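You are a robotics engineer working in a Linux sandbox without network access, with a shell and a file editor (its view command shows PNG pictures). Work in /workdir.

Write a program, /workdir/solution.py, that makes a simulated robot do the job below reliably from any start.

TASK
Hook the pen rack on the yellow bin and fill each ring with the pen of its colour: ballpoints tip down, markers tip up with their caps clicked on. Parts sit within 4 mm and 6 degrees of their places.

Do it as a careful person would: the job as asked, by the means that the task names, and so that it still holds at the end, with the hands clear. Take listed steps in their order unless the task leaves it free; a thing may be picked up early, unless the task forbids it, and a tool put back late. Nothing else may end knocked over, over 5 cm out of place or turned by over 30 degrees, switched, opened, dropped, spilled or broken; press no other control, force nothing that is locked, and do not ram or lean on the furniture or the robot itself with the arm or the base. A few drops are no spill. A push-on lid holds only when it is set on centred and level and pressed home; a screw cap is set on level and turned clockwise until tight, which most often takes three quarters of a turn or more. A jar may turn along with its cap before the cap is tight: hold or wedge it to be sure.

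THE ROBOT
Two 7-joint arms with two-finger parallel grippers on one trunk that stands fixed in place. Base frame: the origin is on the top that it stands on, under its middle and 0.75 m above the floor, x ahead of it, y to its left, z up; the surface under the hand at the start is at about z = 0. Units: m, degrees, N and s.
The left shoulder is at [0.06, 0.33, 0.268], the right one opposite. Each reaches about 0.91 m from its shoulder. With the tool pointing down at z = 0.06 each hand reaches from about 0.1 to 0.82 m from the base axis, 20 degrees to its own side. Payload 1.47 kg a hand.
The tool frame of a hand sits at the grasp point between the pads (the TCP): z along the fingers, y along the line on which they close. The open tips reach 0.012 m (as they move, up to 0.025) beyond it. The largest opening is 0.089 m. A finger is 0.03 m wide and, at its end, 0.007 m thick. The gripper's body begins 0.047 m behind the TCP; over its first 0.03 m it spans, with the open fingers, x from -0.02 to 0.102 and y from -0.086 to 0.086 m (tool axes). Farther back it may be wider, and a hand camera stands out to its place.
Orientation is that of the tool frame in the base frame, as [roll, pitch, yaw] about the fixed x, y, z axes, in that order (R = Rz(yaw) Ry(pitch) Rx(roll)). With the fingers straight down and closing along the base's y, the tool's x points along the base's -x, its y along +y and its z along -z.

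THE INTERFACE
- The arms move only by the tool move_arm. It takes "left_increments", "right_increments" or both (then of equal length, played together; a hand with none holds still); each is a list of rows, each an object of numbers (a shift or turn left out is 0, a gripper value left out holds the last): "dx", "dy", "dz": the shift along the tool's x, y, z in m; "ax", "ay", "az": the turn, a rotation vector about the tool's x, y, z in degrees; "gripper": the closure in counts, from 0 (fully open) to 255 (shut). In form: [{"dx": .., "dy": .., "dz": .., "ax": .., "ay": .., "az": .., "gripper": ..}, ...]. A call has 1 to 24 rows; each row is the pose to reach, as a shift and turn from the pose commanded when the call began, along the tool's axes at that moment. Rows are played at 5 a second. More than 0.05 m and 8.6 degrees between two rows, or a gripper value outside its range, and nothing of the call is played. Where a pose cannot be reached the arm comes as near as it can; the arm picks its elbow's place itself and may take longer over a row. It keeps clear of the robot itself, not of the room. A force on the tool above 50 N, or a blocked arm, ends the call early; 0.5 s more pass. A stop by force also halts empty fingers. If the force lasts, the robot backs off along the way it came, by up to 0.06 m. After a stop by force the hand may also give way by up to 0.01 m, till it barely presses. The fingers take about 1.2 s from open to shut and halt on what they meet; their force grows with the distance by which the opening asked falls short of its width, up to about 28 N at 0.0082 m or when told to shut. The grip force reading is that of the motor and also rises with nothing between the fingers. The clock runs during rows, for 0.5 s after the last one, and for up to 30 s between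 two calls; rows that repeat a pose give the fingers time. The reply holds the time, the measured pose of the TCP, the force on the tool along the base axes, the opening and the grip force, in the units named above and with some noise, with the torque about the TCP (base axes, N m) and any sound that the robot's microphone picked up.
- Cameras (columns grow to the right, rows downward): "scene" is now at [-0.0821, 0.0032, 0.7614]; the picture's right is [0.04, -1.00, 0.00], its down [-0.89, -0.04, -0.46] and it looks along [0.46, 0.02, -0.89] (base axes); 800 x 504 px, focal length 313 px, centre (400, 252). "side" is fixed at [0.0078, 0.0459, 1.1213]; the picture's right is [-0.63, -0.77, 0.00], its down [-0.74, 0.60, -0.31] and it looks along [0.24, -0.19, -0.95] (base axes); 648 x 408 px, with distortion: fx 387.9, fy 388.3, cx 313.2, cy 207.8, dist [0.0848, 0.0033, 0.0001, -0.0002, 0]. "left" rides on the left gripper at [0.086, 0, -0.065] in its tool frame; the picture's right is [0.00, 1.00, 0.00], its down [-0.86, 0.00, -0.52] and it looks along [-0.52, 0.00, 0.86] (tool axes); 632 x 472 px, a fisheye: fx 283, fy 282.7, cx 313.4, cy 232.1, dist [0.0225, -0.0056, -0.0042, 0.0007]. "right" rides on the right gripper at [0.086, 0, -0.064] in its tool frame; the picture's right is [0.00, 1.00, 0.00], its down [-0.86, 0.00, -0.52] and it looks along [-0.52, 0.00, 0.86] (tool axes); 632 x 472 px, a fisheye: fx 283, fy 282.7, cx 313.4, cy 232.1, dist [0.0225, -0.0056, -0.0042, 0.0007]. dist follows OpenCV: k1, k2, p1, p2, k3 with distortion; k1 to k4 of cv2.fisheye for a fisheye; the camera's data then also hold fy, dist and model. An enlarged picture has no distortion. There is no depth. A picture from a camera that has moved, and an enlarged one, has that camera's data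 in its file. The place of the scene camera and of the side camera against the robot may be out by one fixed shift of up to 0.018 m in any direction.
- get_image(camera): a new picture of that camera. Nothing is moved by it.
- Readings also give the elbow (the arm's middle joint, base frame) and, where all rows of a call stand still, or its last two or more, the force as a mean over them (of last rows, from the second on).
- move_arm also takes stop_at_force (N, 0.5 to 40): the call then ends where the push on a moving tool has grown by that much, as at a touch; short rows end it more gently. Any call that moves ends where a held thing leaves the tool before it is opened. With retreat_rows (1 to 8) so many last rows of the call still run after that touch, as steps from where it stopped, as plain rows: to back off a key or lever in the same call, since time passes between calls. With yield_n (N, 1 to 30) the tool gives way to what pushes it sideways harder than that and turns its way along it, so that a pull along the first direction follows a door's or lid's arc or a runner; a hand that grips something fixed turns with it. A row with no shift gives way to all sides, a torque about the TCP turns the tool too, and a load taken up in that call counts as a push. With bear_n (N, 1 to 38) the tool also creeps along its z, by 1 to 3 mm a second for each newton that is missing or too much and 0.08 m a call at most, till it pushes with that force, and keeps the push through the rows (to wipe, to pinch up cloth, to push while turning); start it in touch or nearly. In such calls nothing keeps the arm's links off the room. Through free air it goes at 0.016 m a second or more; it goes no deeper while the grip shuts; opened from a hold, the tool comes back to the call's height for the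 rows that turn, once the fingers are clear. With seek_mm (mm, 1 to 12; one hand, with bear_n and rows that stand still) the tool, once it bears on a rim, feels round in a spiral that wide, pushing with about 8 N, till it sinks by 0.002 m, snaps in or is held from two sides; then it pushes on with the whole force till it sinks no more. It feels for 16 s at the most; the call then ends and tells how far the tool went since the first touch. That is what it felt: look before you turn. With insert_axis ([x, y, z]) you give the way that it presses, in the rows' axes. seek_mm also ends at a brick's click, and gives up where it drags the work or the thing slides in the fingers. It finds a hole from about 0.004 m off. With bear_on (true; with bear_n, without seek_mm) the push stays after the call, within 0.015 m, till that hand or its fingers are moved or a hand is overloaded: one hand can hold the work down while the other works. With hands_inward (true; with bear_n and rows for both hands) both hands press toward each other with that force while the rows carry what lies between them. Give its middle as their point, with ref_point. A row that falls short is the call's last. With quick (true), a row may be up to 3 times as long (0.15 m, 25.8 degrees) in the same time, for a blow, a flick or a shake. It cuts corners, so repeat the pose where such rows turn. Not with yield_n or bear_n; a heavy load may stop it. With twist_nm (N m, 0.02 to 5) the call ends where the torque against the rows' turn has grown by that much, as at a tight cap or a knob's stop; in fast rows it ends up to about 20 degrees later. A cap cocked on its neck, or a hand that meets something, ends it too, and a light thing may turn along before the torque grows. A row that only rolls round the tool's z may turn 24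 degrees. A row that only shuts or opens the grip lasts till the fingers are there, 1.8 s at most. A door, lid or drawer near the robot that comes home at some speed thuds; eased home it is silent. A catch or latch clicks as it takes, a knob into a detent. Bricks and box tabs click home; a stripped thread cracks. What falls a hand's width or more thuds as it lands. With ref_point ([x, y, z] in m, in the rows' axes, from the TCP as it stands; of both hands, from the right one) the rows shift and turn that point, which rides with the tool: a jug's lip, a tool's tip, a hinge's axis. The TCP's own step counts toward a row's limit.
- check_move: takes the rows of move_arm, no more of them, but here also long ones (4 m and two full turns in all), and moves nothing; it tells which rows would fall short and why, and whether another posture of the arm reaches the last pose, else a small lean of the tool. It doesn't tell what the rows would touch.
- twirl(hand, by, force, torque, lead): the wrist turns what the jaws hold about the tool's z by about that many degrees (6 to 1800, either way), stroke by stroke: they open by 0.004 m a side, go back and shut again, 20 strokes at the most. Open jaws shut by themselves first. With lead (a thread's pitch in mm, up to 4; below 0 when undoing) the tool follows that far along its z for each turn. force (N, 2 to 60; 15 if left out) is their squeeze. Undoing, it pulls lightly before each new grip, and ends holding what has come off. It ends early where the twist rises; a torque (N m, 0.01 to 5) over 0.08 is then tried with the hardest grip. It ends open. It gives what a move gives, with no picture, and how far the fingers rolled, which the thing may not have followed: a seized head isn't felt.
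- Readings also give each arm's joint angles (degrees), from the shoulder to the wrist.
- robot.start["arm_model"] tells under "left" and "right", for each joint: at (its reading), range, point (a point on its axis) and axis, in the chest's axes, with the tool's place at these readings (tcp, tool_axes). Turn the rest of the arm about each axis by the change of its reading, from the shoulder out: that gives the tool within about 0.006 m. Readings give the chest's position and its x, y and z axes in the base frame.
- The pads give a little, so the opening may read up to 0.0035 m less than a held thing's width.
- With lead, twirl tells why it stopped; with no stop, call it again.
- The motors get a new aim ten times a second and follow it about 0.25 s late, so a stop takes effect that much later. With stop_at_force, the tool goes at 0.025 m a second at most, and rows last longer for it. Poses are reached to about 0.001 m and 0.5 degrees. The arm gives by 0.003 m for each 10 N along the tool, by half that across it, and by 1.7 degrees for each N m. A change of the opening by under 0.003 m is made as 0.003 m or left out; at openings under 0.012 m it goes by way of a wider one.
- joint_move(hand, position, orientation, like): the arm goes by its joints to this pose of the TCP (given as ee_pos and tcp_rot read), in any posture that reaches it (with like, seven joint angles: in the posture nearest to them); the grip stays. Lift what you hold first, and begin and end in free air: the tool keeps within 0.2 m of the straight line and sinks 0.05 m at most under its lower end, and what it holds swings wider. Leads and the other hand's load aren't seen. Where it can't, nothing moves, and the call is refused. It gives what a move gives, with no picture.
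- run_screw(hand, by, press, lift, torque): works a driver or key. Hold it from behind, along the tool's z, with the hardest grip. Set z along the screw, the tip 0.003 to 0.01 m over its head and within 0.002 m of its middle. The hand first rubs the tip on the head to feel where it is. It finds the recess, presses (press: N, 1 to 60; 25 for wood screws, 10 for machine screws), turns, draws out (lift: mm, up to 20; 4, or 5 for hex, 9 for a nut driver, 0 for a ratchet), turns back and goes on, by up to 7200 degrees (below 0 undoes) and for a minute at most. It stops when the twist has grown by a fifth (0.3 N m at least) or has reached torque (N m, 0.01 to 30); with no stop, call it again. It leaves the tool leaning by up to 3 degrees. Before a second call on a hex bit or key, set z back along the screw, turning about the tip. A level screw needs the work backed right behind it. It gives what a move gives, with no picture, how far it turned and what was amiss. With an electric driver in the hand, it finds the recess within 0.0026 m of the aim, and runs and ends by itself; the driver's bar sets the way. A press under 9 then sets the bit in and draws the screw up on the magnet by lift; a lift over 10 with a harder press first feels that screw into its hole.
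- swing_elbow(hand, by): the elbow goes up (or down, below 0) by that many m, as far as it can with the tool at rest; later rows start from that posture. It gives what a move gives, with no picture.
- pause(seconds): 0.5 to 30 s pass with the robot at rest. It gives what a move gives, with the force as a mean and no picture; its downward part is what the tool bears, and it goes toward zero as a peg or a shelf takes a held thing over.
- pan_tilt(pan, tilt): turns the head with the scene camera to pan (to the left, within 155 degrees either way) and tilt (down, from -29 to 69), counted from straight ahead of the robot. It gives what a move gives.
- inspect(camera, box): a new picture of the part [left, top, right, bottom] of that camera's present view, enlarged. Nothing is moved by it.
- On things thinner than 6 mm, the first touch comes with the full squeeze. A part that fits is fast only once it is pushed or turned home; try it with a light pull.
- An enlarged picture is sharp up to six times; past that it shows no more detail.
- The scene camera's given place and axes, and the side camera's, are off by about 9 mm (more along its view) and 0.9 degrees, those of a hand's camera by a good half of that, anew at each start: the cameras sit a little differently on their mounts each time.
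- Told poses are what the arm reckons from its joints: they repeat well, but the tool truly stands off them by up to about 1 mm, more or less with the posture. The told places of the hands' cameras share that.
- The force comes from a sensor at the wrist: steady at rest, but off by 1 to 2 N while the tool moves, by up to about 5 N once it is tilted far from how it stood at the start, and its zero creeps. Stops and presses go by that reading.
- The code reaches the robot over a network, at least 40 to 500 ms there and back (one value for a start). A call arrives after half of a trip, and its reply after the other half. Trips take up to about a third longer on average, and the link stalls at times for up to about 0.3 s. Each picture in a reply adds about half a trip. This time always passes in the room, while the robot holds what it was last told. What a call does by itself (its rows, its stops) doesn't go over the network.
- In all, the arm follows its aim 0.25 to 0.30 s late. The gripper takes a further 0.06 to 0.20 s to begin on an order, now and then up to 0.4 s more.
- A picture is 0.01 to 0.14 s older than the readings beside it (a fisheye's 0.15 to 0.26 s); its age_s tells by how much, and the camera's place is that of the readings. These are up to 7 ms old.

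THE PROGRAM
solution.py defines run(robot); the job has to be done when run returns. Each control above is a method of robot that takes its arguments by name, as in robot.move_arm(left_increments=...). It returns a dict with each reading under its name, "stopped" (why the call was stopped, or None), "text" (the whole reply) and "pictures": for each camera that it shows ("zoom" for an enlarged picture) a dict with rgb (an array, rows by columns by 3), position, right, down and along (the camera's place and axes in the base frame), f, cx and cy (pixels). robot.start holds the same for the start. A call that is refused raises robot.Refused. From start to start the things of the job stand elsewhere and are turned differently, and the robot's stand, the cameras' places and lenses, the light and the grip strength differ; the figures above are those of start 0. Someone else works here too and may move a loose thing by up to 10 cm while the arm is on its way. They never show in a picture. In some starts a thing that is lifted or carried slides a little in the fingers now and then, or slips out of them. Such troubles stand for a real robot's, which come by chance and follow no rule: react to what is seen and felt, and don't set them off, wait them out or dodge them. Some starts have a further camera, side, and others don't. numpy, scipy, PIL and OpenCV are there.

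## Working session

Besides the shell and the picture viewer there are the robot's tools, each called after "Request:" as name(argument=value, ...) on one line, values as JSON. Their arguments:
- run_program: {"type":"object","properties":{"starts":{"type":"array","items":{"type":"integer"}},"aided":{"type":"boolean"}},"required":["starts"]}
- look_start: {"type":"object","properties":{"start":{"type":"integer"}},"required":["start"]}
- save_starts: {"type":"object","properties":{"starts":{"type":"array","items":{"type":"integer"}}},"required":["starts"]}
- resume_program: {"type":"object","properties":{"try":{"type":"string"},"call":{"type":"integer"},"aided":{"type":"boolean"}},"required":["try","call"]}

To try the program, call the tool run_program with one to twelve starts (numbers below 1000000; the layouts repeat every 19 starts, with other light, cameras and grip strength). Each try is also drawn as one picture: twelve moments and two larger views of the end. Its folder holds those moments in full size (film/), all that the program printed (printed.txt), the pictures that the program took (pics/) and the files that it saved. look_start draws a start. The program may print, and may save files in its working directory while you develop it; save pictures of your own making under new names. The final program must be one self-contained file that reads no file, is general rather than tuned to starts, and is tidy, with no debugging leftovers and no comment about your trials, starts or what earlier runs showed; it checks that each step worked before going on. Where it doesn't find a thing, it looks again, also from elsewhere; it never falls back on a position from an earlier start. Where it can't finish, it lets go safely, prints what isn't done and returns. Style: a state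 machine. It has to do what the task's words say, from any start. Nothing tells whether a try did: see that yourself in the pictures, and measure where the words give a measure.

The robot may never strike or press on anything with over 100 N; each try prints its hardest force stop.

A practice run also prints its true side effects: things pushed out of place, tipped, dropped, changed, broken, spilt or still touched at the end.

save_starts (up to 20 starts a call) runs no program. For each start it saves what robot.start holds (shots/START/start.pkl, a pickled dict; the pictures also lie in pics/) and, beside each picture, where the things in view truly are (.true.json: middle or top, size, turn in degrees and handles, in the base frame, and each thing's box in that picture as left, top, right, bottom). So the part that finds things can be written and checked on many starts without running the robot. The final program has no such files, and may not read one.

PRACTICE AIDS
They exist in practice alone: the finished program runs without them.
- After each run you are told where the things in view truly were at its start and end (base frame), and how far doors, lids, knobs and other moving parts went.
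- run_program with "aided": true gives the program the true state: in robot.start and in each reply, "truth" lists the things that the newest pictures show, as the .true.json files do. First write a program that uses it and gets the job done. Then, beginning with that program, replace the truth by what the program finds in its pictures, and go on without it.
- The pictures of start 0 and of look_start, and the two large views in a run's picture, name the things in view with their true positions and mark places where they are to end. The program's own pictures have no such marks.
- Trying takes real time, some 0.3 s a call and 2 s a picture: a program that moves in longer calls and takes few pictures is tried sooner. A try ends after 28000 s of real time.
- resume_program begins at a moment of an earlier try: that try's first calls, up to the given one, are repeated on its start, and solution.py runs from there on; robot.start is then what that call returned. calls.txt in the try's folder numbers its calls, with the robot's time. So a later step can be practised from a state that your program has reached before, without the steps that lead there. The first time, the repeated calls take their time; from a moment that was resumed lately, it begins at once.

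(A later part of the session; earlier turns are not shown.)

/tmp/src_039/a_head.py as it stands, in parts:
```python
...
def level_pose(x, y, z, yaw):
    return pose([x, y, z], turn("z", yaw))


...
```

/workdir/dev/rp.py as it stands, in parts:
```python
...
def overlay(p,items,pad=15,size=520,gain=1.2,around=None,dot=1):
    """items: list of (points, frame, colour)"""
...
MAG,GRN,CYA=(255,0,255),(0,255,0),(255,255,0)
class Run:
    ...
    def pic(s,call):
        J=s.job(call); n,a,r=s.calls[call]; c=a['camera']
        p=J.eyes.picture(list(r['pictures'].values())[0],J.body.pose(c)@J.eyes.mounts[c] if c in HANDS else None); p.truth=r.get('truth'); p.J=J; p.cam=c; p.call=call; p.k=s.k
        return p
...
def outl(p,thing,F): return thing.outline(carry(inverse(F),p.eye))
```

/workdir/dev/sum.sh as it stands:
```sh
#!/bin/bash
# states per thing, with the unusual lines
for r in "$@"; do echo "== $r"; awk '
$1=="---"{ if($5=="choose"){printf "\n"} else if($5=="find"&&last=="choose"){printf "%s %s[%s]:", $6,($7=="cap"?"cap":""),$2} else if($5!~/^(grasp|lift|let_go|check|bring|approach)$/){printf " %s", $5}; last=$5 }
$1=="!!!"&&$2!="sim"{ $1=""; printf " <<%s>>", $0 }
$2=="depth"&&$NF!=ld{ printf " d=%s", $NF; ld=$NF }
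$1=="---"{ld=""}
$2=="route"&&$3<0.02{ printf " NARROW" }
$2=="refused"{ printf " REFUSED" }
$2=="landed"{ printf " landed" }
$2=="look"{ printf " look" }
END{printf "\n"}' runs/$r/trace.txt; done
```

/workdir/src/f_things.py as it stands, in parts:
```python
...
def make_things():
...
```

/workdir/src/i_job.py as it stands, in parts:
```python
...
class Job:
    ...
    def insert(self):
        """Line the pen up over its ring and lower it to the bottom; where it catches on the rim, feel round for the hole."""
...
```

Request:
run_program(starts=[336,337,338,339,340,341,342,343,344,345,346,347])

```text
start 336: the program ran to its end; ended at 777 s after 474 calls; force stops 0; side effects: none; picture: runs/042_start336/film.png
truly, at the start (base frame, m): pen rack middle [0.477, 0.154, 0.038], turned 85.0 degrees; permanent marker middle [0.243, 0.081, 0.009], turned 9.0 degrees; chart marker middle [0.249, -0.25, 0.008], turned -175.0 degrees; chart marker middle [0.237, -0.298, 0.008], turned 177.0 degrees; chart marker middle [0.207, 0.245, 0.009], turned -91.0 degrees; ballpoint pen middle [0.294, 0.304, 0.005], turned 171.0 degrees; ballpoint pen middle [0.182, -0.094, 0.005], turned 165.0 degrees; ballpoint pen middle [0.476, 0.275, 0.005], turned -89.0 degrees; ballpoint pen middle [0.26, -0.135, 0.005], turned 16.0 degrees; marker cap middle [0.386, -0.271, 0.021], turned 83.0 degrees; marker cap middle [0.461, -0.298, 0.021], turned -136.0 degrees; parts bin middle [0.381, -0.086, 0.055], turned -89.0 degrees; marker cap middle [0.252, 0.027, 0.01], turned 9.0 degrees; mains module middle [0.41, -0.38, 0.023], turned -90.0 degrees; clear pen button middle [0.28, -0.203, 0.005], slid to -0.0 (shut 0.0, open 0.005); jack carrier middle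 [0.33, -0.38, 0.023], turned -90.0 degrees
truly, at the end (base frame, m): pen rack middle [0.379, -0.017, 0.106], turned -89.0 degrees; permanent marker middle [0.326, 0.003, 0.14], turned -44.0 degrees; chart marker middle [0.361, 0.003, 0.14], turned -120.0 degrees; chart marker middle [0.395, 0.004, 0.14], turned -83.0 degrees; chart marker middle [0.432, 0.004, 0.14], turned -89.0 degrees; ballpoint pen middle [0.33, -0.056, 0.137], turned 118.0 degrees; ballpoint pen middle [0.363, -0.056, 0.137], turned 106.0 degrees; ballpoint pen middle [0.397, -0.056, 0.137], turned 90.0 degrees; ballpoint pen middle [0.436, -0.057, 0.137], turned 102.0 degrees; marker cap middle [0.361, 0.003, 0.194], turned 96.0 degrees; marker cap middle [0.395, 0.004, 0.194], turned -87.0 degrees
truly, parts that move: clear pen button slides from 0 (shut) to 5 (open) mm: -0 at the start, -0 to -0 on the way, -0 at the end; cable box lid turns from 0 (shut) to 105 (open) degrees: -0 at the start, -0 to -0 on the way, -0 at the end; white pen button slides from 0 (shut) to 5 (open) mm: -0 at the start, -0 to -0 on the way, -0 at the end; blue pen button slides from 0 (shut) to 5 (open) mm: -0 at the start, -0 to -0 on the way, -0 at the end; red pen button slides from 0 (shut) to 5 (open) mm: -0 at the start, -0 to -0 on the way, -0 at the end
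The rack is on the bin and all pens are in it.
sim 777 s, real 966 s, calls 474

start 337: the program ran to its end; ended at 664 s after 434 calls; force stops 0; side effects: none; picture: runs/042_start337/film.png
truly, at the start (base frame, m): pen rack middle [0.472, 0.146, 0.038], turned -115.0 degrees; permanent marker middle [0.235, 0.088, 0.009], turned 20.0 degrees; chart marker middle [0.259, -0.248, 0.008], turned 175.0 degrees; chart marker middle [0.237, -0.302, 0.008], turned 118.0 degrees; chart marker middle [0.155, 0.226, 0.009], turned -73.0 degrees; ballpoint pen middle [0.268, 0.254, 0.005], turned 132.0 degrees; ballpoint pen middle [0.18, -0.097, 0.005], turned -152.0 degrees; ballpoint pen middle [0.473, 0.271, 0.005], turned -81.0 degrees; ballpoint pen middle [0.249, -0.116, 0.005], turned 3.0 degrees; marker cap middle [0.508, -0.264, 0.021], turned -60.0 degrees; marker cap middle [0.509, -0.149, 0.021], turned 65.0 degrees; parts bin middle [0.381, -0.086, 0.055], turned -89.0 degrees; marker cap middle [0.254, 0.037, 0.01], turned 20.0 degrees; mains module middle [0.41, -0.38, 0.023], turned -90.0 degrees; jack carrier middle [0.33, -0.38, 0.023], turned -90.0 degrees; blue pen button middle [0.404, 0.259, 0.005], slid to -0.0 (shut 0.0, open 0.005)
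truly, at the end (base frame, m): pen rack middle [0.379, -0.016, 0.106], turned -89.0 degrees; permanent marker middle [0.326, 0.003, 0.14], turned -33.0 degrees; chart marker middle [0.361, 0.003, 0.14], turned 102.0 degrees; chart marker middle [0.396, 0.004, 0.14], turned 92.0 degrees; chart marker middle [0.431, 0.004, 0.14], turned 92.0 degrees; ballpoint pen middle [0.33, -0.056, 0.137], turned 123.0 degrees; ballpoint pen middle [0.365, -0.059, 0.137], turned 105.0 degrees; ballpoint pen middle [0.399, -0.054, 0.137], turned 106.0 degrees; ballpoint pen middle [0.434, -0.054, 0.137], turned 102.0 degrees; marker cap middle [0.361, 0.003, 0.194], turned -29.0 degrees; marker cap middle [0.396, 0.004, 0.194], turned 65.0 degrees
truly, parts that move: blue pen button slides from 0 (shut) to 5 (open) mm: -0 at the start, -0 to -0 on the way, -0 at the end; red pen button slides from 0 (shut) to 5 (open) mm: -0 at the start, -0 to -0 on the way, -0 at the end; clear pen button slides from 0 (shut) to 5 (open) mm: -0 at the start, -0 to -0 on the way, -0 at the end; white pen button slides from 0 (shut) to 5 (open) mm: -0 at the start, -0 to -0 on the way, -0 at the end; cable box lid turns from 0 (shut) to 105 (open) degrees: -0 at the start, -0 to -0 on the way, -0 at the end
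The rack is on the bin and all pens are in it.
sim 664 s, real 828 s, calls 434

start 338: the program ran to its end; ended at 799 s after 442 calls; force stops 0; side effects: none; picture: runs/042_start338/film.png
truly, at the start (base frame, m): pen rack middle [0.491, 0.009, 0.038], turned -89.0 degrees; permanent marker middle [0.231, 0.013, 0.009], turned 20.0 degrees; chart marker middle [0.214, -0.316, 0.008], turned -176.0 degrees; chart marker middle [0.271, -0.387, 0.008], turned -122.0 degrees; chart marker middle [0.139, 0.145, 0.009], turned -74.0 degrees; ballpoint pen middle [0.28, 0.161, 0.005], turned 157.0 degrees; ballpoint pen middle [0.195, -0.216, 0.005], turned -158.0 degrees; ballpoint pen middle [0.485, 0.183, 0.005], turned -76.0 degrees; ballpoint pen middle [0.256, -0.152, 0.005], turned 1.0 degrees; marker cap middle [0.382, -0.334, 0.021], turned -61.0 degrees; marker cap middle [0.497, -0.134, 0.021], turned 114.0 degrees; mains module middle [0.41, -0.48, 0.023], turned -90.0 degrees; jack carrier middle [0.33, -0.48, 0.023], turned -90.0 degrees; jack carrier middle [0.41, -0.55, 0.023], turned -90.0 degrees; fuse module middle [0.33, -0.55, 0.023], turned -90.0 degrees; blank module middle [0.25, -0.48, 0.023], turned -90.0 degrees
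truly, at the end (base frame, m): pen rack middle [0.38, -0.115, 0.106], turned -90.0 degrees; permanent marker middle [0.327, -0.096, 0.14], turned -31.0 degrees; chart marker middle [0.361, -0.096, 0.14], turned -90.0 degrees; chart marker middle [0.397, -0.096, 0.14], turned 90.0 degrees; chart marker middle [0.432, -0.095, 0.14], turned -89.0 degrees; ballpoint pen middle [0.331, -0.156, 0.137], turned 121.0 degrees; ballpoint pen middle [0.366, -0.155, 0.137], turned 104.0 degrees; ballpoint pen middle [0.4, -0.156, 0.137], turned 91.0 degrees; ballpoint pen middle [0.435, -0.153, 0.137], turned 102.0 degrees; marker cap middle [0.361, -0.096, 0.194], turned 16.0 degrees; marker cap middle [0.397, -0.096, 0.194], turned 114.0 degrees
truly, parts that move: clear pen button slides from 0 (shut) to 5 (open) mm: -0 at the start, -0 to -0 on the way, -0 at the end; white pen button slides from 0 (shut) to 5 (open) mm: -0 at the start, -0 to -0 on the way, -0 at the end; cable box lid turns from 0 (shut) to 105 (open) degrees: -0 at the start, -0 to -0 on the way, -0 at the end; blue pen button slides from 0 (shut) to 5 (open) mm: -0 at the start, -0 to -0 on the way, -0 at the end; red pen button slides from 0 (shut) to 5 (open) mm: -0 at the start, -0 to -0 on the way, -0 at the end
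The rack is on the bin and all pens are in it.
sim 798 s, real 977 s, calls 442

start 339: the program ran to its end; ended at 790 s after 431 calls; force stops 0; side effects: none; picture: runs/042_start339/film.png
truly, at the start (base frame, m): pen rack middle [0.427, 0.049, 0.038], turned -112.0 degrees; permanent marker middle [0.245, 0.01, 0.009], turned 19.0 degrees; chart marker middle [0.209, -0.327, 0.008], turned 170.0 degrees; chart marker middle [0.194, -0.4, 0.008], turned -101.0 degrees; chart marker middle [0.126, 0.171, 0.009], turned -70.0 degrees; ballpoint pen middle [0.269, 0.175, 0.005], turned 158.0 degrees; ballpoint pen middle [0.178, -0.193, 0.005], turned 179.0 degrees; ballpoint pen middle [0.409, 0.194, 0.005], turned -99.0 degrees; ballpoint pen middle [0.247, -0.222, 0.005], turned -9.0 degrees; marker cap middle [0.457, -0.388, 0.021], turned 50.0 degrees; marker cap middle [0.331, -0.331, 0.021], turned 177.0 degrees; mains module middle [0.41, -0.48, 0.023], turned -90.0 degrees; jack carrier middle [0.41, -0.55, 0.023], turned -90.0 degrees; jack carrier middle [0.33, -0.48, 0.023], turned -90.0 degrees; fuse module middle [0.33, -0.55, 0.023], turned -90.0 degrees; video module middle [0.41, -0.62, 0.023], turned -90.0 degrees
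truly, at the end (base frame, m): pen rack middle [0.379, -0.121, 0.106], turned -89.0 degrees; permanent marker middle [0.326, -0.101, 0.14], turned -35.0 degrees; chart marker middle [0.36, -0.1, 0.14], turned 95.0 degrees; chart marker middle [0.395, -0.1, 0.14], turned 94.0 degrees; chart marker middle [0.431, -0.099, 0.14], turned -82.0 degrees; ballpoint pen middle [0.331, -0.161, 0.137], turned 121.0 degrees; ballpoint pen middle [0.364, -0.158, 0.137], turned 91.0 degrees; ballpoint pen middle [0.399, -0.163, 0.137], turned 91.0 degrees; ballpoint pen middle [0.433, -0.157, 0.137], turned 104.0 degrees; marker cap middle [0.36, -0.1, 0.194], turned 111.0 degrees; marker cap middle [0.395, -0.1, 0.194], turned 129.0 degrees
truly, parts that move: clear pen button slides from 0 (shut) to 5 (open) mm: -0 at the start, -0 to -0 on the way, -0 at the end; white pen button slides from 0 (shut) to 5 (open) mm: -0 at the start, -0 to -0 on the way, -0 at the end; cable box lid turns from 0 (shut) to 105 (open) degrees: -0 at the start, -0 to -0 on the way, -0 at the end; blue pen button slides from 0 (shut) to 5 (open) mm: -0 at the start, -0 to -0 on the way, -0 at the end; red pen button slides from 0 (shut) to 5 (open) mm: -0 at the start, -0 to -0 on the way, -0 at the end
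The rack is on the bin and all pens are in it.
sim 790 s, real 945 s, calls 431

start 340: the program ran to its end; ended at 679 s after 450 calls; force stops 0; side effects: none; picture: runs/042_start340/film.png
truly, at the start (base frame, m): pen rack middle [0.449, -0.038, 0.038], turned 145.0 degrees; permanent marker middle [0.314, -0.256, 0.009], turned 60.0 degrees; chart marker middle [0.512, -0.519, 0.008], turned -124.0 degrees; chart marker middle [0.585, -0.558, 0.008], turned -137.0 degrees; chart marker middle [0.121, -0.232, 0.009], turned -45.0 degrees; ballpoint pen middle [0.226, -0.097, 0.005], turned -134.0 degrees; ballpoint pen middle [0.402, -0.422, 0.005], turned -129.0 degrees; ballpoint pen middle [0.315, -0.025, 0.005], turned -36.0 degrees; ballpoint pen middle [0.452, -0.382, 0.005], turned 43.0 degrees; marker cap middle [0.731, -0.387, 0.021], turned 139.0 degrees; marker cap middle [0.71, -0.347, 0.021], turned 90.0 degrees; white pen button middle [0.347, -0.379, 0.005], slid to -0.0 (shut 0.0, open 0.005); pen bin leaflet middle [0.735, 0.047, 0.133], turned -58.0 degrees; blue pen button middle [0.275, -0.082, 0.005], slid to -0.0 (shut 0.0, open 0.005); marker cap middle [0.361, -0.284, 0.01], turned 60.0 degrees; parts bin middle [0.542, -0.286, 0.055], turned -44.0 degrees
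truly, at the end (base frame, m): pen rack middle [0.494, -0.238, 0.106], turned -44.0 degrees; permanent marker middle [0.443, -0.261, 0.14], turned 42.0 degrees; chart marker middle [0.468, -0.237, 0.14], turned -75.0 degrees; chart marker middle [0.491, -0.212, 0.14], turned -46.0 degrees; chart marker middle [0.516, -0.186, 0.14], turned -14.0 degrees; ballpoint pen middle [0.486, -0.304, 0.137], turned 62.0 degrees; ballpoint pen middle [0.514, -0.28, 0.137], turned 105.0 degrees; ballpoint pen middle [0.538, -0.255, 0.137], turned 105.0 degrees; ballpoint pen middle [0.561, -0.226, 0.137], turned 133.0 degrees; marker cap middle [0.468, -0.237, 0.194], turned 113.0 degrees; marker cap middle [0.491, -0.212, 0.194], turned 59.0 degrees; highlighter cap middle [-0.099, 0.624, 0.009], turned 50.0 degrees; highlighter middle [-0.129, 0.578, 0.009], turned 50.0 degrees; pen pot middle [0.035, 0.502, 0.049], turned -45.0 degrees
truly, parts that move: white pen button slides from 0 (shut) to 5 (open) mm: -0 at the start, -0 to -0 on the way, -0 at the end; blue pen button slides from 0 (shut) to 5 (open) mm: -0 at the start, -0 to -0 on the way, -0 at the end; cable box lid turns from 0 (shut) to 105 (open) degrees: -0 at the start, -0 to -0 on the way, -0 at the end; red pen button slides from 0 (shut) to 5 (open) mm: -0 at the start, -0 to -0 on the way, -0 at the end; clear pen button slides from 0 (shut) to 5 (open) mm: -0 at the start, -0 to -0 on the way, -0 at the end
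The rack is on the bin and all pens are in it.
sim 679 s, real 879 s, calls 450

start 341: the program ran to its end; ended at 749 s after 447 calls; force stops 0; side effects: none; picture: runs/042_start341/film.png
truly, at the start (base frame, m): pen rack middle [0.413, 0.136, 0.038], turned -99.0 degrees; permanent marker middle [0.252, 0.098, 0.009], turned 14.0 degrees; chart marker middle [0.177, -0.209, 0.008], turned -173.0 degrees; chart marker middle [0.233, -0.292, 0.008], turned 167.0 degrees; chart marker middle [0.131, 0.203, 0.009], turned -65.0 degrees; ballpoint pen middle [0.271, 0.278, 0.005], turned 167.0 degrees; ballpoint pen middle [0.196, -0.095, 0.005], turned 169.0 degrees; ballpoint pen middle [0.428, 0.298, 0.005], turned -90.0 degrees; ballpoint pen middle [0.257, -0.088, 0.005], turned 8.0 degrees; marker cap middle [0.374, -0.238, 0.021], turned 73.0 degrees; marker cap middle [0.424, -0.289, 0.021], turned -11.0 degrees; parts bin middle [0.381, -0.086, 0.055], turned -89.0 degrees; marker cap middle [0.266, 0.045, 0.01], turned 14.0 degrees; mains module middle [0.41, -0.38, 0.023], turned -90.0 degrees; jack carrier middle [0.33, -0.38, 0.023], turned -90.0 degrees; blue pen button middle [0.357, 0.297, 0.005], slid to -0.0 (shut 0.0, open 0.005)
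truly, at the end (base frame, m): pen rack middle [0.38, -0.016, 0.106], turned -90.0 degrees; permanent marker middle [0.327, 0.004, 0.14], turned -24.0 degrees; chart marker middle [0.362, 0.004, 0.14], turned -101.0 degrees; chart marker middle [0.397, 0.004, 0.14], turned 91.0 degrees; chart marker middle [0.432, 0.004, 0.14], turned 91.0 degrees; ballpoint pen middle [0.328, -0.058, 0.137], turned 105.0 degrees; ballpoint pen middle [0.365, -0.058, 0.137], turned 105.0 degrees; ballpoint pen middle [0.398, -0.058, 0.137], turned 106.0 degrees; ballpoint pen middle [0.433, -0.054, 0.137], turned 120.0 degrees; marker cap middle [0.362, 0.004, 0.194], turned 130.0 degrees; marker cap middle [0.397, 0.004, 0.194], turned 54.0 degrees
truly, parts that move: blue pen button slides from 0 (shut) to 5 (open) mm: -0 at the start, -0 to -0 on the way, -0 at the end; red pen button slides from 0 (shut) to 5 (open) mm: -0 at the start, -0 to -0 on the way, -0 at the end; clear pen button slides from 0 (shut) to 5 (open) mm: -0 at the start, -0 to -0 on the way, -0 at the end; white pen button slides from 0 (shut) to 5 (open) mm: -0 at the start, -0 to -0 on the way, -0 at the end; cable box lid turns from 0 (shut) to 105 (open) degrees: -0 at the start, -0 to -0 on the way, -0 at the end
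The rack is on the bin and all pens are in it.
sim 748 s, real 931 s, calls 447

start 342: the program ran to its end; ended at 924 s after 570 calls; force stops 0; side effects: none; picture: runs/042_start342/film.png
truly, at the start (base frame, m): pen rack middle [0.449, 0.111, 0.038], turned 84.0 degrees; permanent marker middle [0.185, 0.036, 0.009], turned 26.0 degrees; chart marker middle [0.152, -0.252, 0.008], turned 171.0 degrees; chart marker middle [0.224, -0.33, 0.008], turned -180.0 degrees; chart marker middle [0.107, 0.198, 0.009], turned -60.0 degrees; ballpoint pen middle [0.241, 0.26, 0.005], turned 179.0 degrees; ballpoint pen middle [0.141, -0.138, 0.005], turned -170.0 degrees; ballpoint pen middle [0.424, 0.26, 0.005], turned -78.0 degrees; ballpoint pen middle [0.212, -0.131, 0.005], turned -7.0 degrees; marker cap middle [0.376, -0.292, 0.021], turned 84.0 degrees; marker cap middle [0.404, -0.363, 0.021], turned -79.0 degrees; mains module middle [0.36, -0.43, 0.023], turned -90.0 degrees; jack carrier middle [0.36, -0.5, 0.023], turned -90.0 degrees; video module middle [0.36, -0.57, 0.023], turned -90.0 degrees; jack carrier middle [0.28, -0.43, 0.023], turned -90.0 degrees; pen bin leaflet middle [0.679, -0.254, 0.133], turned -79.0 degrees
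truly, at the end (base frame, m): pen rack middle [0.33, -0.067, 0.106], turned -89.0 degrees; permanent marker middle [0.277, -0.048, 0.14], turned -52.0 degrees; chart marker middle [0.312, -0.046, 0.14], turned 106.0 degrees; chart marker middle [0.347, -0.047, 0.14], turned 91.0 degrees; chart marker middle [0.382, -0.045, 0.14], turned 109.0 degrees; ballpoint pen middle [0.276, -0.112, 0.137], turned 16.0 degrees; ballpoint pen middle [0.314, -0.11, 0.137], turned 106.0 degrees; ballpoint pen middle [0.348, -0.107, 0.137], turned 90.0 degrees; ballpoint pen middle [0.387, -0.106, 0.137], turned 76.0 degrees; marker cap middle [0.312, -0.046, 0.194], turned -23.0 degrees; marker cap middle [0.347, -0.047, 0.194], turned 13.0 degrees
truly, parts that move: clear pen button slides from 0 (shut) to 5 (open) mm: -0 at the start, -0 to -0 on the way, -0 at the end; white pen button slides from 0 (shut) to 5 (open) mm: -0 at the start, -0 to -0 on the way, -0 at the end; blue pen button slides from 0 (shut) to 5 (open) mm: -0 at the start, -0 to -0 on the way, -0 at the end; cable box lid turns from 0 (shut) to 105 (open) degrees: -0 at the start, -0 to -0 on the way, -0 at the end; red pen button slides from 0 (shut) to 5 (open) mm: -0 at the start, -0 to -0 on the way, -0 at the end
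orange cap: it is not in the fingers
The rack is on the bin and all pens are in it.
sim 924 s, real 1149 s, calls 570

start 343: the program ran to its end; ended at 838 s after 493 calls; force stops 0; side effects: none; picture: runs/042_start343/film.png
truly, at the start (base frame, m): pen rack middle [0.487, 0.139, 0.038], turned 98.0 degrees; permanent marker middle [0.251, 0.098, 0.009], turned 14.0 degrees; chart marker middle [0.178, -0.211, 0.008], turned 169.0 degrees; chart marker middle [0.189, -0.29, 0.008], turned 167.0 degrees; chart marker middle [0.191, 0.273, 0.009], turned -83.0 degrees; ballpoint pen middle [0.27, 0.278, 0.005], turned 161.0 degrees; ballpoint pen middle [0.186, -0.023, 0.005], turned -173.0 degrees; ballpoint pen middle [0.486, 0.3, 0.005], turned -76.0 degrees; ballpoint pen middle [0.25, -0.075, 0.005], turned -1.0 degrees; marker cap middle [0.455, -0.3, 0.021], turned -125.0 degrees; marker cap middle [0.313, -0.261, 0.021], turned -43.0 degrees; blue pen button middle [0.418, 0.282, 0.005], slid to -0.0 (shut 0.0, open 0.005); parts bin middle [0.381, -0.086, 0.055], turned -89.0 degrees; marker cap middle [0.264, 0.045, 0.01], turned 14.0 degrees; red pen button middle [0.293, 0.345, 0.005], slid to -0.0 (shut 0.0, open 0.005); marker cap middle [0.198, 0.219, 0.009], turned -83.0 degrees
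truly, at the end (base frame, m): pen rack middle [0.381, -0.013, 0.106], turned -90.0 degrees; permanent marker middle [0.329, 0.007, 0.14], turned 56.0 degrees; chart marker middle [0.363, 0.006, 0.14], turned 103.0 degrees; chart marker middle [0.398, 0.006, 0.14], turned 90.0 degrees; chart marker middle [0.434, 0.006, 0.14], turned 91.0 degrees; ballpoint pen middle [0.331, -0.053, 0.137], turned 104.0 degrees; ballpoint pen middle [0.366, -0.052, 0.137], turned 107.0 degrees; ballpoint pen middle [0.401, -0.056, 0.137], turned 103.0 degrees; ballpoint pen middle [0.436, -0.051, 0.137], turned 104.0 degrees; marker cap middle [0.363, 0.006, 0.194], turned -48.0 degrees; marker cap middle [0.674, 0.189, 0.008], turned 97.0 degrees
truly, parts that move: blue pen button slides from 0 (shut) to 5 (open) mm: -0 at the start, -0 to -0 on the way, -0 at the end; red pen button slides from 0 (shut) to 5 (open) mm: -0 at the start, -0 to -0 on the way, -0 at the end; clear pen button slides from 0 (shut) to 5 (open) mm: -0 at the start, -0 to -0 on the way, -0 at the end; cable box lid turns from 0 (shut) to 105 (open) degrees: -0 at the start, -0 to -0 on the way, -0 at the end; white pen button slides from 0 (shut) to 5 (open) mm: -0 at the start, -0 to -0 on the way, -0 at the end
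rack: it did not go down on the bin
purple cap: it is not in the fingers
purple cap: not found
clear: it has slid in the fingers
Not done: purple cap.
sim 838 s, real 1019 s, calls 493

start 344: the program ran to its end; ended at 654 s after 446 calls; force stops 0; side effects: none; picture: runs/042_start344/film.png
truly, at the start (base frame, m): pen rack middle [0.54, 0.169, 0.038], turned -99.0 degrees; permanent marker middle [0.249, 0.1, 0.009], turned 4.0 degrees; chart marker middle [0.27, -0.24, 0.008], turned -173.0 degrees; chart marker middle [0.216, -0.306, 0.008], turned 99.0 degrees; chart marker middle [0.19, 0.255, 0.009], turned -74.0 degrees; ballpoint pen middle [0.274, 0.256, 0.005], turned 155.0 degrees; ballpoint pen middle [0.203, -0.119, 0.005], turned 175.0 degrees; ballpoint pen middle [0.444, 0.28, 0.005], turned -106.0 degrees; ballpoint pen middle [0.256, -0.121, 0.005], turned 1.0 degrees; marker cap middle [0.492, -0.305, 0.021], turned -34.0 degrees; marker cap middle [0.441, -0.301, 0.021], turned 6.0 degrees; parts bin middle [0.381, -0.086, 0.055], turned -89.0 degrees; mains module middle [0.41, -0.38, 0.023], turned -90.0 degrees; jack carrier middle [0.33, -0.38, 0.023], turned -90.0 degrees; clear pen button middle [0.257, -0.192, 0.005], slid to -0.0 (shut 0.0, open 0.005); marker cap middle [0.253, 0.046, 0.01], turned 4.0 degrees
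truly, at the end (base frame, m): pen rack middle [0.381, -0.016, 0.106], turned -90.0 degrees; permanent marker middle [0.328, 0.004, 0.14], turned -14.0 degrees; chart marker middle [0.362, 0.004, 0.14], turned -122.0 degrees; chart marker middle [0.398, 0.005, 0.14], turned -86.0 degrees; chart marker middle [0.433, 0.005, 0.14], turned -90.0 degrees; ballpoint pen middle [0.33, -0.058, 0.137], turned 102.0 degrees; ballpoint pen middle [0.367, -0.057, 0.137], turned 105.0 degrees; ballpoint pen middle [0.401, -0.055, 0.137], turned 107.0 degrees; ballpoint pen middle [0.435, -0.054, 0.137], turned 101.0 degrees; marker cap middle [0.362, 0.004, 0.194], turned 11.0 degrees; marker cap middle [0.398, 0.004, 0.194], turned 50.0 degrees
truly, parts that move: clear pen button slides from 0 (shut) to 5 (open) mm: -0 at the start, -0 to -0 on the way, -0 at the end; cable box lid turns from 0 (shut) to 105 (open) degrees: -0 at the start, -0 to -0 on the way, -0 at the end; white pen button slides from 0 (shut) to 5 (open) mm: -0 at the start, -0 to -0 on the way, -0 at the end; blue pen button slides from 0 (shut) to 5 (open) mm: -0 at the start, -0 to -0 on the way, -0 at the end; red pen button slides from 0 (shut) to 5 (open) mm: -0 at the start, -0 to -0 on the way, -0 at the end
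The rack is on the bin and all pens are in it.
sim 654 s, real 834 s, calls 446

start 345: the program ran to its end; ended at 676 s after 460 calls; force stops 0; side effects: none; picture: runs/042_start345/film.png
truly, at the start (base frame, m): pen rack middle [0.454, 0.133, 0.038], turned -102.0 degrees; permanent marker middle [0.248, 0.108, 0.009], turned 6.0 degrees; chart marker middle [0.196, -0.233, 0.008], turned 172.0 degrees; chart marker middle [0.26, -0.298, 0.008], turned 178.0 degrees; chart marker middle [0.17, 0.228, 0.009], turned -80.0 degrees; ballpoint pen middle [0.298, 0.201, 0.005], turned -172.0 degrees; ballpoint pen middle [0.187, -0.046, 0.005], turned 176.0 degrees; ballpoint pen middle [0.427, 0.291, 0.005], turned -88.0 degrees; ballpoint pen middle [0.244, -0.109, 0.005], turned 2.0 degrees; marker cap middle [0.413, -0.281, 0.021], turned -5.0 degrees; marker cap middle [0.347, -0.246, 0.021], turned 115.0 degrees; parts bin middle [0.381, -0.086, 0.055], turned -89.0 degrees; marker cap middle [0.254, 0.054, 0.01], turned 6.0 degrees; white pen button middle [0.19, 0.024, 0.005], slid to -0.0 (shut 0.0, open 0.005); jack carrier middle [0.33, -0.38, 0.023], turned -90.0 degrees; blue pen button middle [0.357, 0.288, 0.005], slid to -0.0 (shut 0.0, open 0.005)
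truly, at the end (base frame, m): pen rack middle [0.38, -0.022, 0.106], turned -90.0 degrees; permanent marker middle [0.327, -0.001, 0.14], turned -150.0 degrees; chart marker middle [0.362, -0.001, 0.14], turned 105.0 degrees; chart marker middle [0.397, -0.002, 0.14], turned 90.0 degrees; chart marker middle [0.432, -0.001, 0.14], turned 90.0 degrees; ballpoint pen middle [0.328, -0.058, 0.137], turned 120.0 degrees; ballpoint pen middle [0.361, -0.062, 0.137], turned 105.0 degrees; ballpoint pen middle [0.399, -0.059, 0.137], turned 106.0 degrees; ballpoint pen middle [0.435, -0.062, 0.137], turned 118.0 degrees; marker cap middle [0.362, -0.001, 0.194], turned 38.0 degrees; marker cap middle [0.397, -0.002, 0.194], turned -169.0 degrees
truly, parts that move: white pen button slides from 0 (shut) to 5 (open) mm: -0 at the start, -0 to -0 on the way, -0 at the end; blue pen button slides from 0 (shut) to 5 (open) mm: -0 at the start, -0 to -0 on the way, -0 at the end; cable box lid turns from 0 (shut) to 105 (open) degrees: -0 at the start, -0 to -0 on the way, -0 at the end; red pen button slides from 0 (shut) to 5 (open) mm: -0 at the start, -0 to -0 on the way, -0 at the end; clear pen button slides from 0 (shut) to 5 (open) mm: -0 at the start, -0 to -0 on the way, -0 at the end
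red: it has slid in the fingers
The rack is on the bin and all pens are in it.
sim 676 s, real 878 s, calls 460

start 346: the program ran to its end; ended at 646 s after 446 calls; force stops 0; side effects: none; picture: runs/042_start346/film.png
truly, at the start (base frame, m): pen rack middle [0.448, 0.149, 0.038], turned 117.0 degrees; permanent marker middle [0.242, 0.104, 0.009], turned 17.0 degrees; chart marker middle [0.27, -0.243, 0.008], turned -175.0 degrees; chart marker middle [0.257, -0.285, 0.008], turned -179.0 degrees; chart marker middle [0.204, 0.3, 0.009], turned -91.0 degrees; ballpoint pen middle [0.303, 0.232, 0.005], turned -171.0 degrees; ballpoint pen middle [0.2, -0.078, 0.005], turned -179.0 degrees; ballpoint pen middle [0.456, 0.308, 0.005], turned -87.0 degrees; ballpoint pen middle [0.241, -0.129, 0.005], turned 1.0 degrees; marker cap middle [0.474, -0.267, 0.021], turned 60.0 degrees; marker cap middle [0.488, -0.187, 0.021], turned 7.0 degrees; parts bin middle [0.381, -0.086, 0.055], turned -89.0 degrees; clear pen button middle [0.244, -0.199, 0.005], slid to -0.0 (shut 0.0, open 0.005); jack carrier middle [0.33, -0.38, 0.023], turned -90.0 degrees; marker cap middle [0.258, 0.052, 0.01], turned 17.0 degrees; mains module middle [0.41, -0.38, 0.023], turned -90.0 degrees
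truly, at the end (base frame, m): pen rack middle [0.381, -0.015, 0.106], turned -90.0 degrees; permanent marker middle [0.329, 0.005, 0.14], turned 57.0 degrees; chart marker middle [0.363, 0.005, 0.14], turned -117.0 degrees; chart marker middle [0.398, 0.006, 0.14], turned -89.0 degrees; chart marker middle [0.434, 0.005, 0.14], turned 117.0 degrees; ballpoint pen middle [0.33, -0.052, 0.137], turned 120.0 degrees; ballpoint pen middle [0.368, -0.055, 0.137], turned 105.0 degrees; ballpoint pen middle [0.402, -0.057, 0.137], turned 107.0 degrees; ballpoint pen middle [0.436, -0.053, 0.137], turned 145.0 degrees; marker cap middle [0.363, 0.005, 0.194], turned 58.0 degrees; marker cap middle [0.398, 0.006, 0.194], turned -15.0 degrees
truly, parts that move: clear pen button slides from 0 (shut) to 5 (open) mm: -0 at the start, -0 to -0 on the way, -0 at the end; white pen button slides from 0 (shut) to 5 (open) mm: -0 at the start, -0 to -0 on the way, -0 at the end; cable box lid turns from 0 (shut) to 105 (open) degrees: -0 at the start, -0 to -0 on the way, -0 at the end; red pen button slides from 0 (shut) to 5 (open) mm: -0 at the start, -0 to -0 on the way, -0 at the end; blue pen button slides from 0 (shut) to 5 (open) mm: -0 at the start, -0 to -0 on the way, -0 at the end
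The rack is on the bin and all pens are in it.
sim 646 s, real 811 s, calls 446

start 347: the program ran to its end; ended at 819 s after 443 calls; force stops 0; side effects: none; picture: runs/042_start347/film.png
truly, at the start (base frame, m): pen rack middle [0.518, 0.539, 0.038], turned -84.0 degrees; permanent marker middle [0.246, 0.502, 0.009], turned 16.0 degrees; chart marker middle [0.189, 0.199, 0.008], turned 170.0 degrees; chart marker middle [0.206, 0.089, 0.008], turned 179.0 degrees; chart marker middle [0.108, 0.651, 0.009], turned -104.0 degrees; ballpoint pen middle [0.281, 0.69, 0.005], turned 154.0 degrees; ballpoint pen middle [0.211, 0.339, 0.005], turned -176.0 degrees; ballpoint pen middle [0.436, 0.697, 0.005], turned -101.0 degrees; ballpoint pen middle [0.253, 0.309, 0.005], turned -7.0 degrees; marker cap middle [0.361, 0.154, 0.021], turned -79.0 degrees; marker cap middle [0.422, 0.095, 0.021], turned 140.0 degrees; mains module middle [0.41, 0.02, 0.023], turned -90.0 degrees; jack carrier middle [0.33, 0.02, 0.023], turned -90.0 degrees; jack carrier middle [0.41, -0.05, 0.023], turned -90.0 degrees; fuse module middle [0.33, -0.05, 0.023], turned -90.0 degrees; blank module middle [0.25, 0.02, 0.023], turned -90.0 degrees
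truly, at the end (base frame, m): pen rack middle [0.382, 0.382, 0.106], turned -89.0 degrees; permanent marker middle [0.329, 0.402, 0.14], turned 30.0 degrees; chart marker middle [0.364, 0.402, 0.14], turned 106.0 degrees; chart marker middle [0.399, 0.403, 0.14], turned 92.0 degrees; chart marker middle [0.435, 0.404, 0.14], turned -74.0 degrees; ballpoint pen middle [0.334, 0.344, 0.137], turned 106.0 degrees; ballpoint pen middle [0.367, 0.345, 0.137], turned 91.0 degrees; ballpoint pen middle [0.404, 0.343, 0.137], turned 91.0 degrees; ballpoint pen middle [0.437, 0.345, 0.137], turned 103.0 degrees; marker cap middle [0.364, 0.402, 0.194], turned -128.0 degrees; marker cap middle [0.399, 0.403, 0.194], turned 159.0 degrees
truly, parts that move: blue pen button slides from 0 (shut) to 5 (open) mm: -0 at the start, -0 to -0 on the way, -0 at the end; white pen button slides from 0 (shut) to 5 (open) mm: -0 at the start, -0 to -0 on the way, -0 at the end; cable box lid turns from 0 (shut) to 105 (open) degrees: -0 at the start, -0 to -0 on the way, -0 at the end; clear pen button slides from 0 (shut) to 5 (open) mm: -0 at the start, -0 to -0 on the way, -0 at the end; red pen button slides from 0 (shut) to 5 (open) mm: -0 at the start, -0 to -0 on the way, -0 at the end
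rack: it is not in the fingers
The rack is on the bin and all pens are in it.
sim 819 s, real 988 s, calls 443
```

```bash
cd /workdir && dev/sum.sh 042_start343 042_start342 | cut -c1-420 | grep "==\|<<"; awk '$1=="---"{p=($6=="purple"&&$7=="cap")} p' runs/042_start343/trace.txt | grep -v " route \| swing \| rims \|--- .* find " | sed 's/  */ /g' | cut -c1-180 | head -70
```

```text
== 042_start343
rack [28]: examine hook << rack: it did not go down on the bin>> recover hook
purple cap[224]: examine REFUSED << purple cap: it is not in the fingers>> recover relocate find look find examine find look find look find look find look find look find look find look find look find examine find peer find examine find << purple cap: not found>> give_up
clear [405]: examine drag find examine insert << clear: it has slid in the fingers>> recover insert d=0.0135 d=0.0382
 finish report << Not done: purple cap.>>
== 042_start342
orange cap[205]: examine << orange cap: it is not in the fingers>> recover relocate find look find examine find look find look find look find look find look find scout find examine find examine find look find look find examine press
 finish report << The rack is on the bin and all pens are in it.>>
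--- 224 t=380 real=496,35,224M approach purple cap right
 224 sighting <[ 307.7 -262.2 0. ] rv[ 0. -90. 0.] yaw0.0> 1.0597 (np.float64(0.9412682995836236), 'right', 0)
--- 228 t=391 real=507,37,224M examine purple cap right
 232 rest <[ 314.3 -261.5 0. ] rv[ 15.7 -89. 15.7] yaw20.0> [1.0000 1.0000 1.0000 1.0000]
 232 rest <[ 324.5 -229.9 8.7] rv[ -0. -0. -107.9] yaw-107.9> [0.4667 0.4333 0.4333 0.4000 0.4667 0.4667 0.4667 0.4500]
 232 match [1.0000 0.8017] -0.0800
 232 grip (kind=0 opening=0.0315 cost=0.0000) <[47. 0. 0.] rv[ 69.3 -69.3 -69.3] yaw-90.0>
--- 232 t=394 real=514,39,224M grasp purple cap right
--- 235 t=402 real=522,39,224M lift purple cap right
 235 lift 0.0566 [0. 0. 0.]
--- 236 t=405 real=525,39,224M bring purple cap right
 236 deliveries [(cost=0.7002 hand=right choice=75.2829) (cost=0.7278 hand=right choice=90.2829) (cost=0.7433 hand=right choice=-89.7171)]
 238 refused [105. -30. -63. 129. 105. -30. -63.] [101. -21. -58. 120. 69. 5. -82.]
 241 stopped stopped (right hand): the held thing left the tool; the commanded pose is now the measured one
!!! purple cap: it is not in the fingers
--- 242 t=414 real=539,39,224M recover purple cap right
--- 243 t=416 real=540,39,224M relocate purple cap right
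 245 rack <[380.1 -23.1 114. ] rv[ 0. 0. -89.6] yaw-89.6> 0.8021 0.8592
 245 look at [ 0.4 -0.05 0. ]
--- 248 t=421 real=549,40,224M approach purple cap right
 248 sighting <[661.5 180.9 0. ] rv[ 9.4 -89.6 9.4] yaw12.0> 0.9082 (np.float64(1.4035680214412265), 'left', 0)
--- 259 t=442 real=568,42,224M examine purple cap left
 263 rest <[662.7 175.1 0. ] rv[ 9.4 -89.6 9.4] yaw12.0> [0.3333 0.3167 0.3333 0.2000]
 263 rest <[694.2 179.7 8.7] rv[ 0. 0. 169.3] yaw169.3> [0.3333 0.3500 0.3833 0.2833 0.2667 0.3333 0.3000 0.3333]
 263 match [1.0000 0.9980] 0.5367
 263 look at [ 0.45 -0.2 0. ]
 267 look at [0.2 0.15 0. ]
 271 look at [ 0.7 -0.1 0. ]
 271 look at [ 0.1 -0.25 0. ]
 281 look at [ 0.65 -0.3 0. ]
 281 look at [ 0.8 -0.2 0. ]
 281 look at [ 0.1 -0.4 0. ]
 281 look at [ 0.6 -0.45 0. ]
--- 287 t=490 real=623,46,224M approach purple cap right
 287 sighting <[ 428.9 -518.1 0. ] rv[-101.5 -41. -101.5] yaw-136.0> 0.8361 (np.float64(0.73564726884917), 'right', 0)
--- 289 t=496 real=630,47,224M examine purple cap right
 293 rest <[ 443.4 -544.7 0. ] rv[114. -24.2 114. ] yaw156.0> [0.2833 0.4000 0.4667 0.3500]
 293 rest <[ 425.8 -512.3 8.8] rv[ -0. -0. -179.8] yaw-179.8> [0.3000 0.3667 0.3333 0.6167 0.4833 0.3333 0.3333 0.4833]
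 293 match [0.8333 0.7500] 0.3033
--- 293 t=500 real=638,48,224M approach purple cap right
 293 sighting <[ 680.2 -282.9 0. ] rv[ 6.3 -89.8 6.3] yaw8.0> 0.6865 []
--- 293 t=500 real=638,48,224M peer purple cap right
--- 293 t=500 real=638,48,224M approach purple cap right
 293 sighting <[ 389.5 -509.3 0. ] rv[-22. -88. -22.] yaw-28.0> 0.5399 (np.float64(0.39406978408391946), 'right', 0)
--- 294 t=504 real=643,50,224M examine purple cap right
 298 rest <[ 397.7 -512.6 -0. ] rv[-18.8 -88.6 -18.8] yaw-24.0> [0.2000 0.3000 0.3167 0.2500]
 298 rest <[ 395.6 -512.1 8.8] rv[ -0. -0. -91.6] yaw-91.6> [0.3167 0.3000 0.3167 0.3000 0.2667 0.2500 0.2667 0.3000]
 298 rest <[ 430.7 -523.2 8.7] rv[ -0. -0. -179.7] yaw-179.7> [0.6000 0.6000 0.6000 0.6000 0.6000 0.5833 0.5667 0.5667]
 298 match [0.7500 0.5224 0.5203] 0.3200
!!! purple cap: not found
--- 298 t=507 real=650,51,224M give_up purple cap right
--- 298 t=507 real=650,51,224M choose purple cap right
```

```bash
cd /workdir && cat > /tmp/v5.py <<'E'
import sys; sys.path.insert(0,'dev')
from rp import *
R=Run('042_start343'); T=make_things(); ims=[]; t=T['purple cap']
p=R.pic(261); F=level_pose(0.6942,0.1797,0.0087,169.3)
ims.append(overlay(p,[(outl(p,t,F),F,GRN)],size=480,around=False,dot=0.4))
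p=R.pic(263); ims.append(overlay(p,[(outl(p,t,F),F,GRN)],size=420,around=False,dot=1))
H=max(i.shape[0] for i in ims)
cv2.imwrite('dev/m.png',np.hstack([np.pad(i,((0,H-i.shape[0]),(0,4),(0,0))) for i in ims]))
E
python3 /tmp/v5.py; awk '$1=="---"{p=($6=="orange"&&$7=="cap")} p' runs/042_start342/trace.txt | grep -v " route \| swing \| rims \|--- .* find " | sed 's/  */ /g' | cut -c1-180 | sed -n 8,50p
```

```text
--- 211 t=343 real=436,33,222M grasp orange cap right
--- 214 t=350 real=442,33,222M lift orange cap right
 214 lift 0.0341 [0. 0. 0.]
 215 stopped stopped in row 7 (right hand): the held thing left the tool; the commanded pose is now the measured one
!!! orange cap: it is not in the fingers
--- 215 t=352 real=444,33,222M recover orange cap right
--- 217 t=355 real=447,33,222M relocate orange cap right
 222 rack <[331.3 -77.4 114. ] rv[ 0. 0. -89.6] yaw-89.6> 0.7718 0.9370
 222 look at [ 0.35 -0.2 0. ]
--- 225 t=363 real=461,34,222M approach orange cap right
 225 sighting <[ 362.3 -300.7 0. ] rv[-67.8 -70.2 -67.8] yaw-88.0> 0.9758 (np.float64(1.8667347803994112), 'right', -12)
--- 226 t=369 real=468,37,222M examine orange cap right
 230 rest <[ 364.5 -302.4 0. ] rv[ 0. -90. 0.] yaw0.0> [0.3500 0.5833 0.5333 0.5500]
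 230 rest <[ 388. -317.4 8.8] rv[ 0. 0. 134.7] yaw134.7> [0.3333 0.4167 0.4667 0.4000 0.3333 0.3500 0.4833 0.4667]
 230 match [1.0000 1.0000] 0.3889
 230 look at [ 0.35 -0.05 0. ]
 234 look at [ 0.6 -0.45 0. ]
 238 look at [ 0.7 -0.15 0. ]
 238 look at [ 0.05 -0.35 0. ]
 238 look at [ 0.35 -0.6 0. ]
--- 242 t=388 real=498,40,222M scout orange cap right
--- 251 t=399 real=515,43,222M approach orange cap right
 251 sighting <[ 221.8 -573.8 8.8] rv[ 0. 0. 176.] yaw176.0> 0.9740 (np.float64(2.2879180872225633), 'right', 22)
--- 255 t=408 real=523,43,222M examine orange cap right
 259 rest <[ 208.3 -564. 0. ] rv[ 0. -90. 0.] yaw0.0> [0.5833 0.5833 0.5833 0.5500]
 259 rest <[ 216.8 -564.8 8.7] rv[ 0. 0. 179.4] yaw179.4> [0.7333 0.7667 0.7667 0.7667 0.7333 0.8500 0.8333 0.8167]
 259 rest <[ 216.8 -564.9 8.8] rv[ 0. 0. 179.3] yaw179.3> [0.6000 0.8667 0.8167 0.8500 0.5833 0.8333 0.8000 0.8333]
 259 match [1.0000 0.9829 0.5284] 0.0533
--- 259 t=411 real=532,45,222M approach orange cap right
 259 sighting <[ 203.9 -570. 0. ] rv[ 0. -90. 0.] yaw0.0> 1.0144 (np.float64(2.646767195452209), 'right', -12)
--- 261 t=418 real=541,47,222M examine orange cap right
 265 rest <[ 184.5 -564. 0. ] rv[ 28.2 -86.8 28.2] yaw36.0> [0.4667 0.4667 0.5000 0.4833]
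 265 rest <[ 216.8 -567.9 8.8] rv[ 0. 0. 179.6] yaw179.6> [0.7333 0.7833 0.7833 0.8000 0.8000 0.8000 0.8000 0.8000]
 265 match [1.0000 1.0000] 0.0900
 265 look at [0.1 0.1 0. ]
 275 look at [ 0.75 -0.35 0. ]
--- 275 t=436 real=563,49,222M approach orange cap right
 275 sighting <[ 364.2 -302.3 0. ] rv[ 0. -90. 0.] yaw0.0> 1.0353 (np.float64(1.9731142819224172), 'right', 12)
--- 278 t=446 real=575,52,222M examine orange cap right
 282 rest <[ 369.5 -307.7 0. ] rv[ 64.8 -72. 64.8] yaw84.0> [0.6333 0.5833 0.6167 0.5833]
 282 rest <[ 353.2 -289.8 8.7] rv[ 0. 0. -49.6] yaw-49.6> [1.0000 1.0000 1.0000 0.9833 0.9333 0.9500 0.9500 0.9500]
 282 match [1.0000 1.0000] -0.1100
 282 grip (kind=12 opening=0.0315 cost=0.1785) <[29.1 0. 19.4] rv[179. 0. -18.8] yaw0.0>
```

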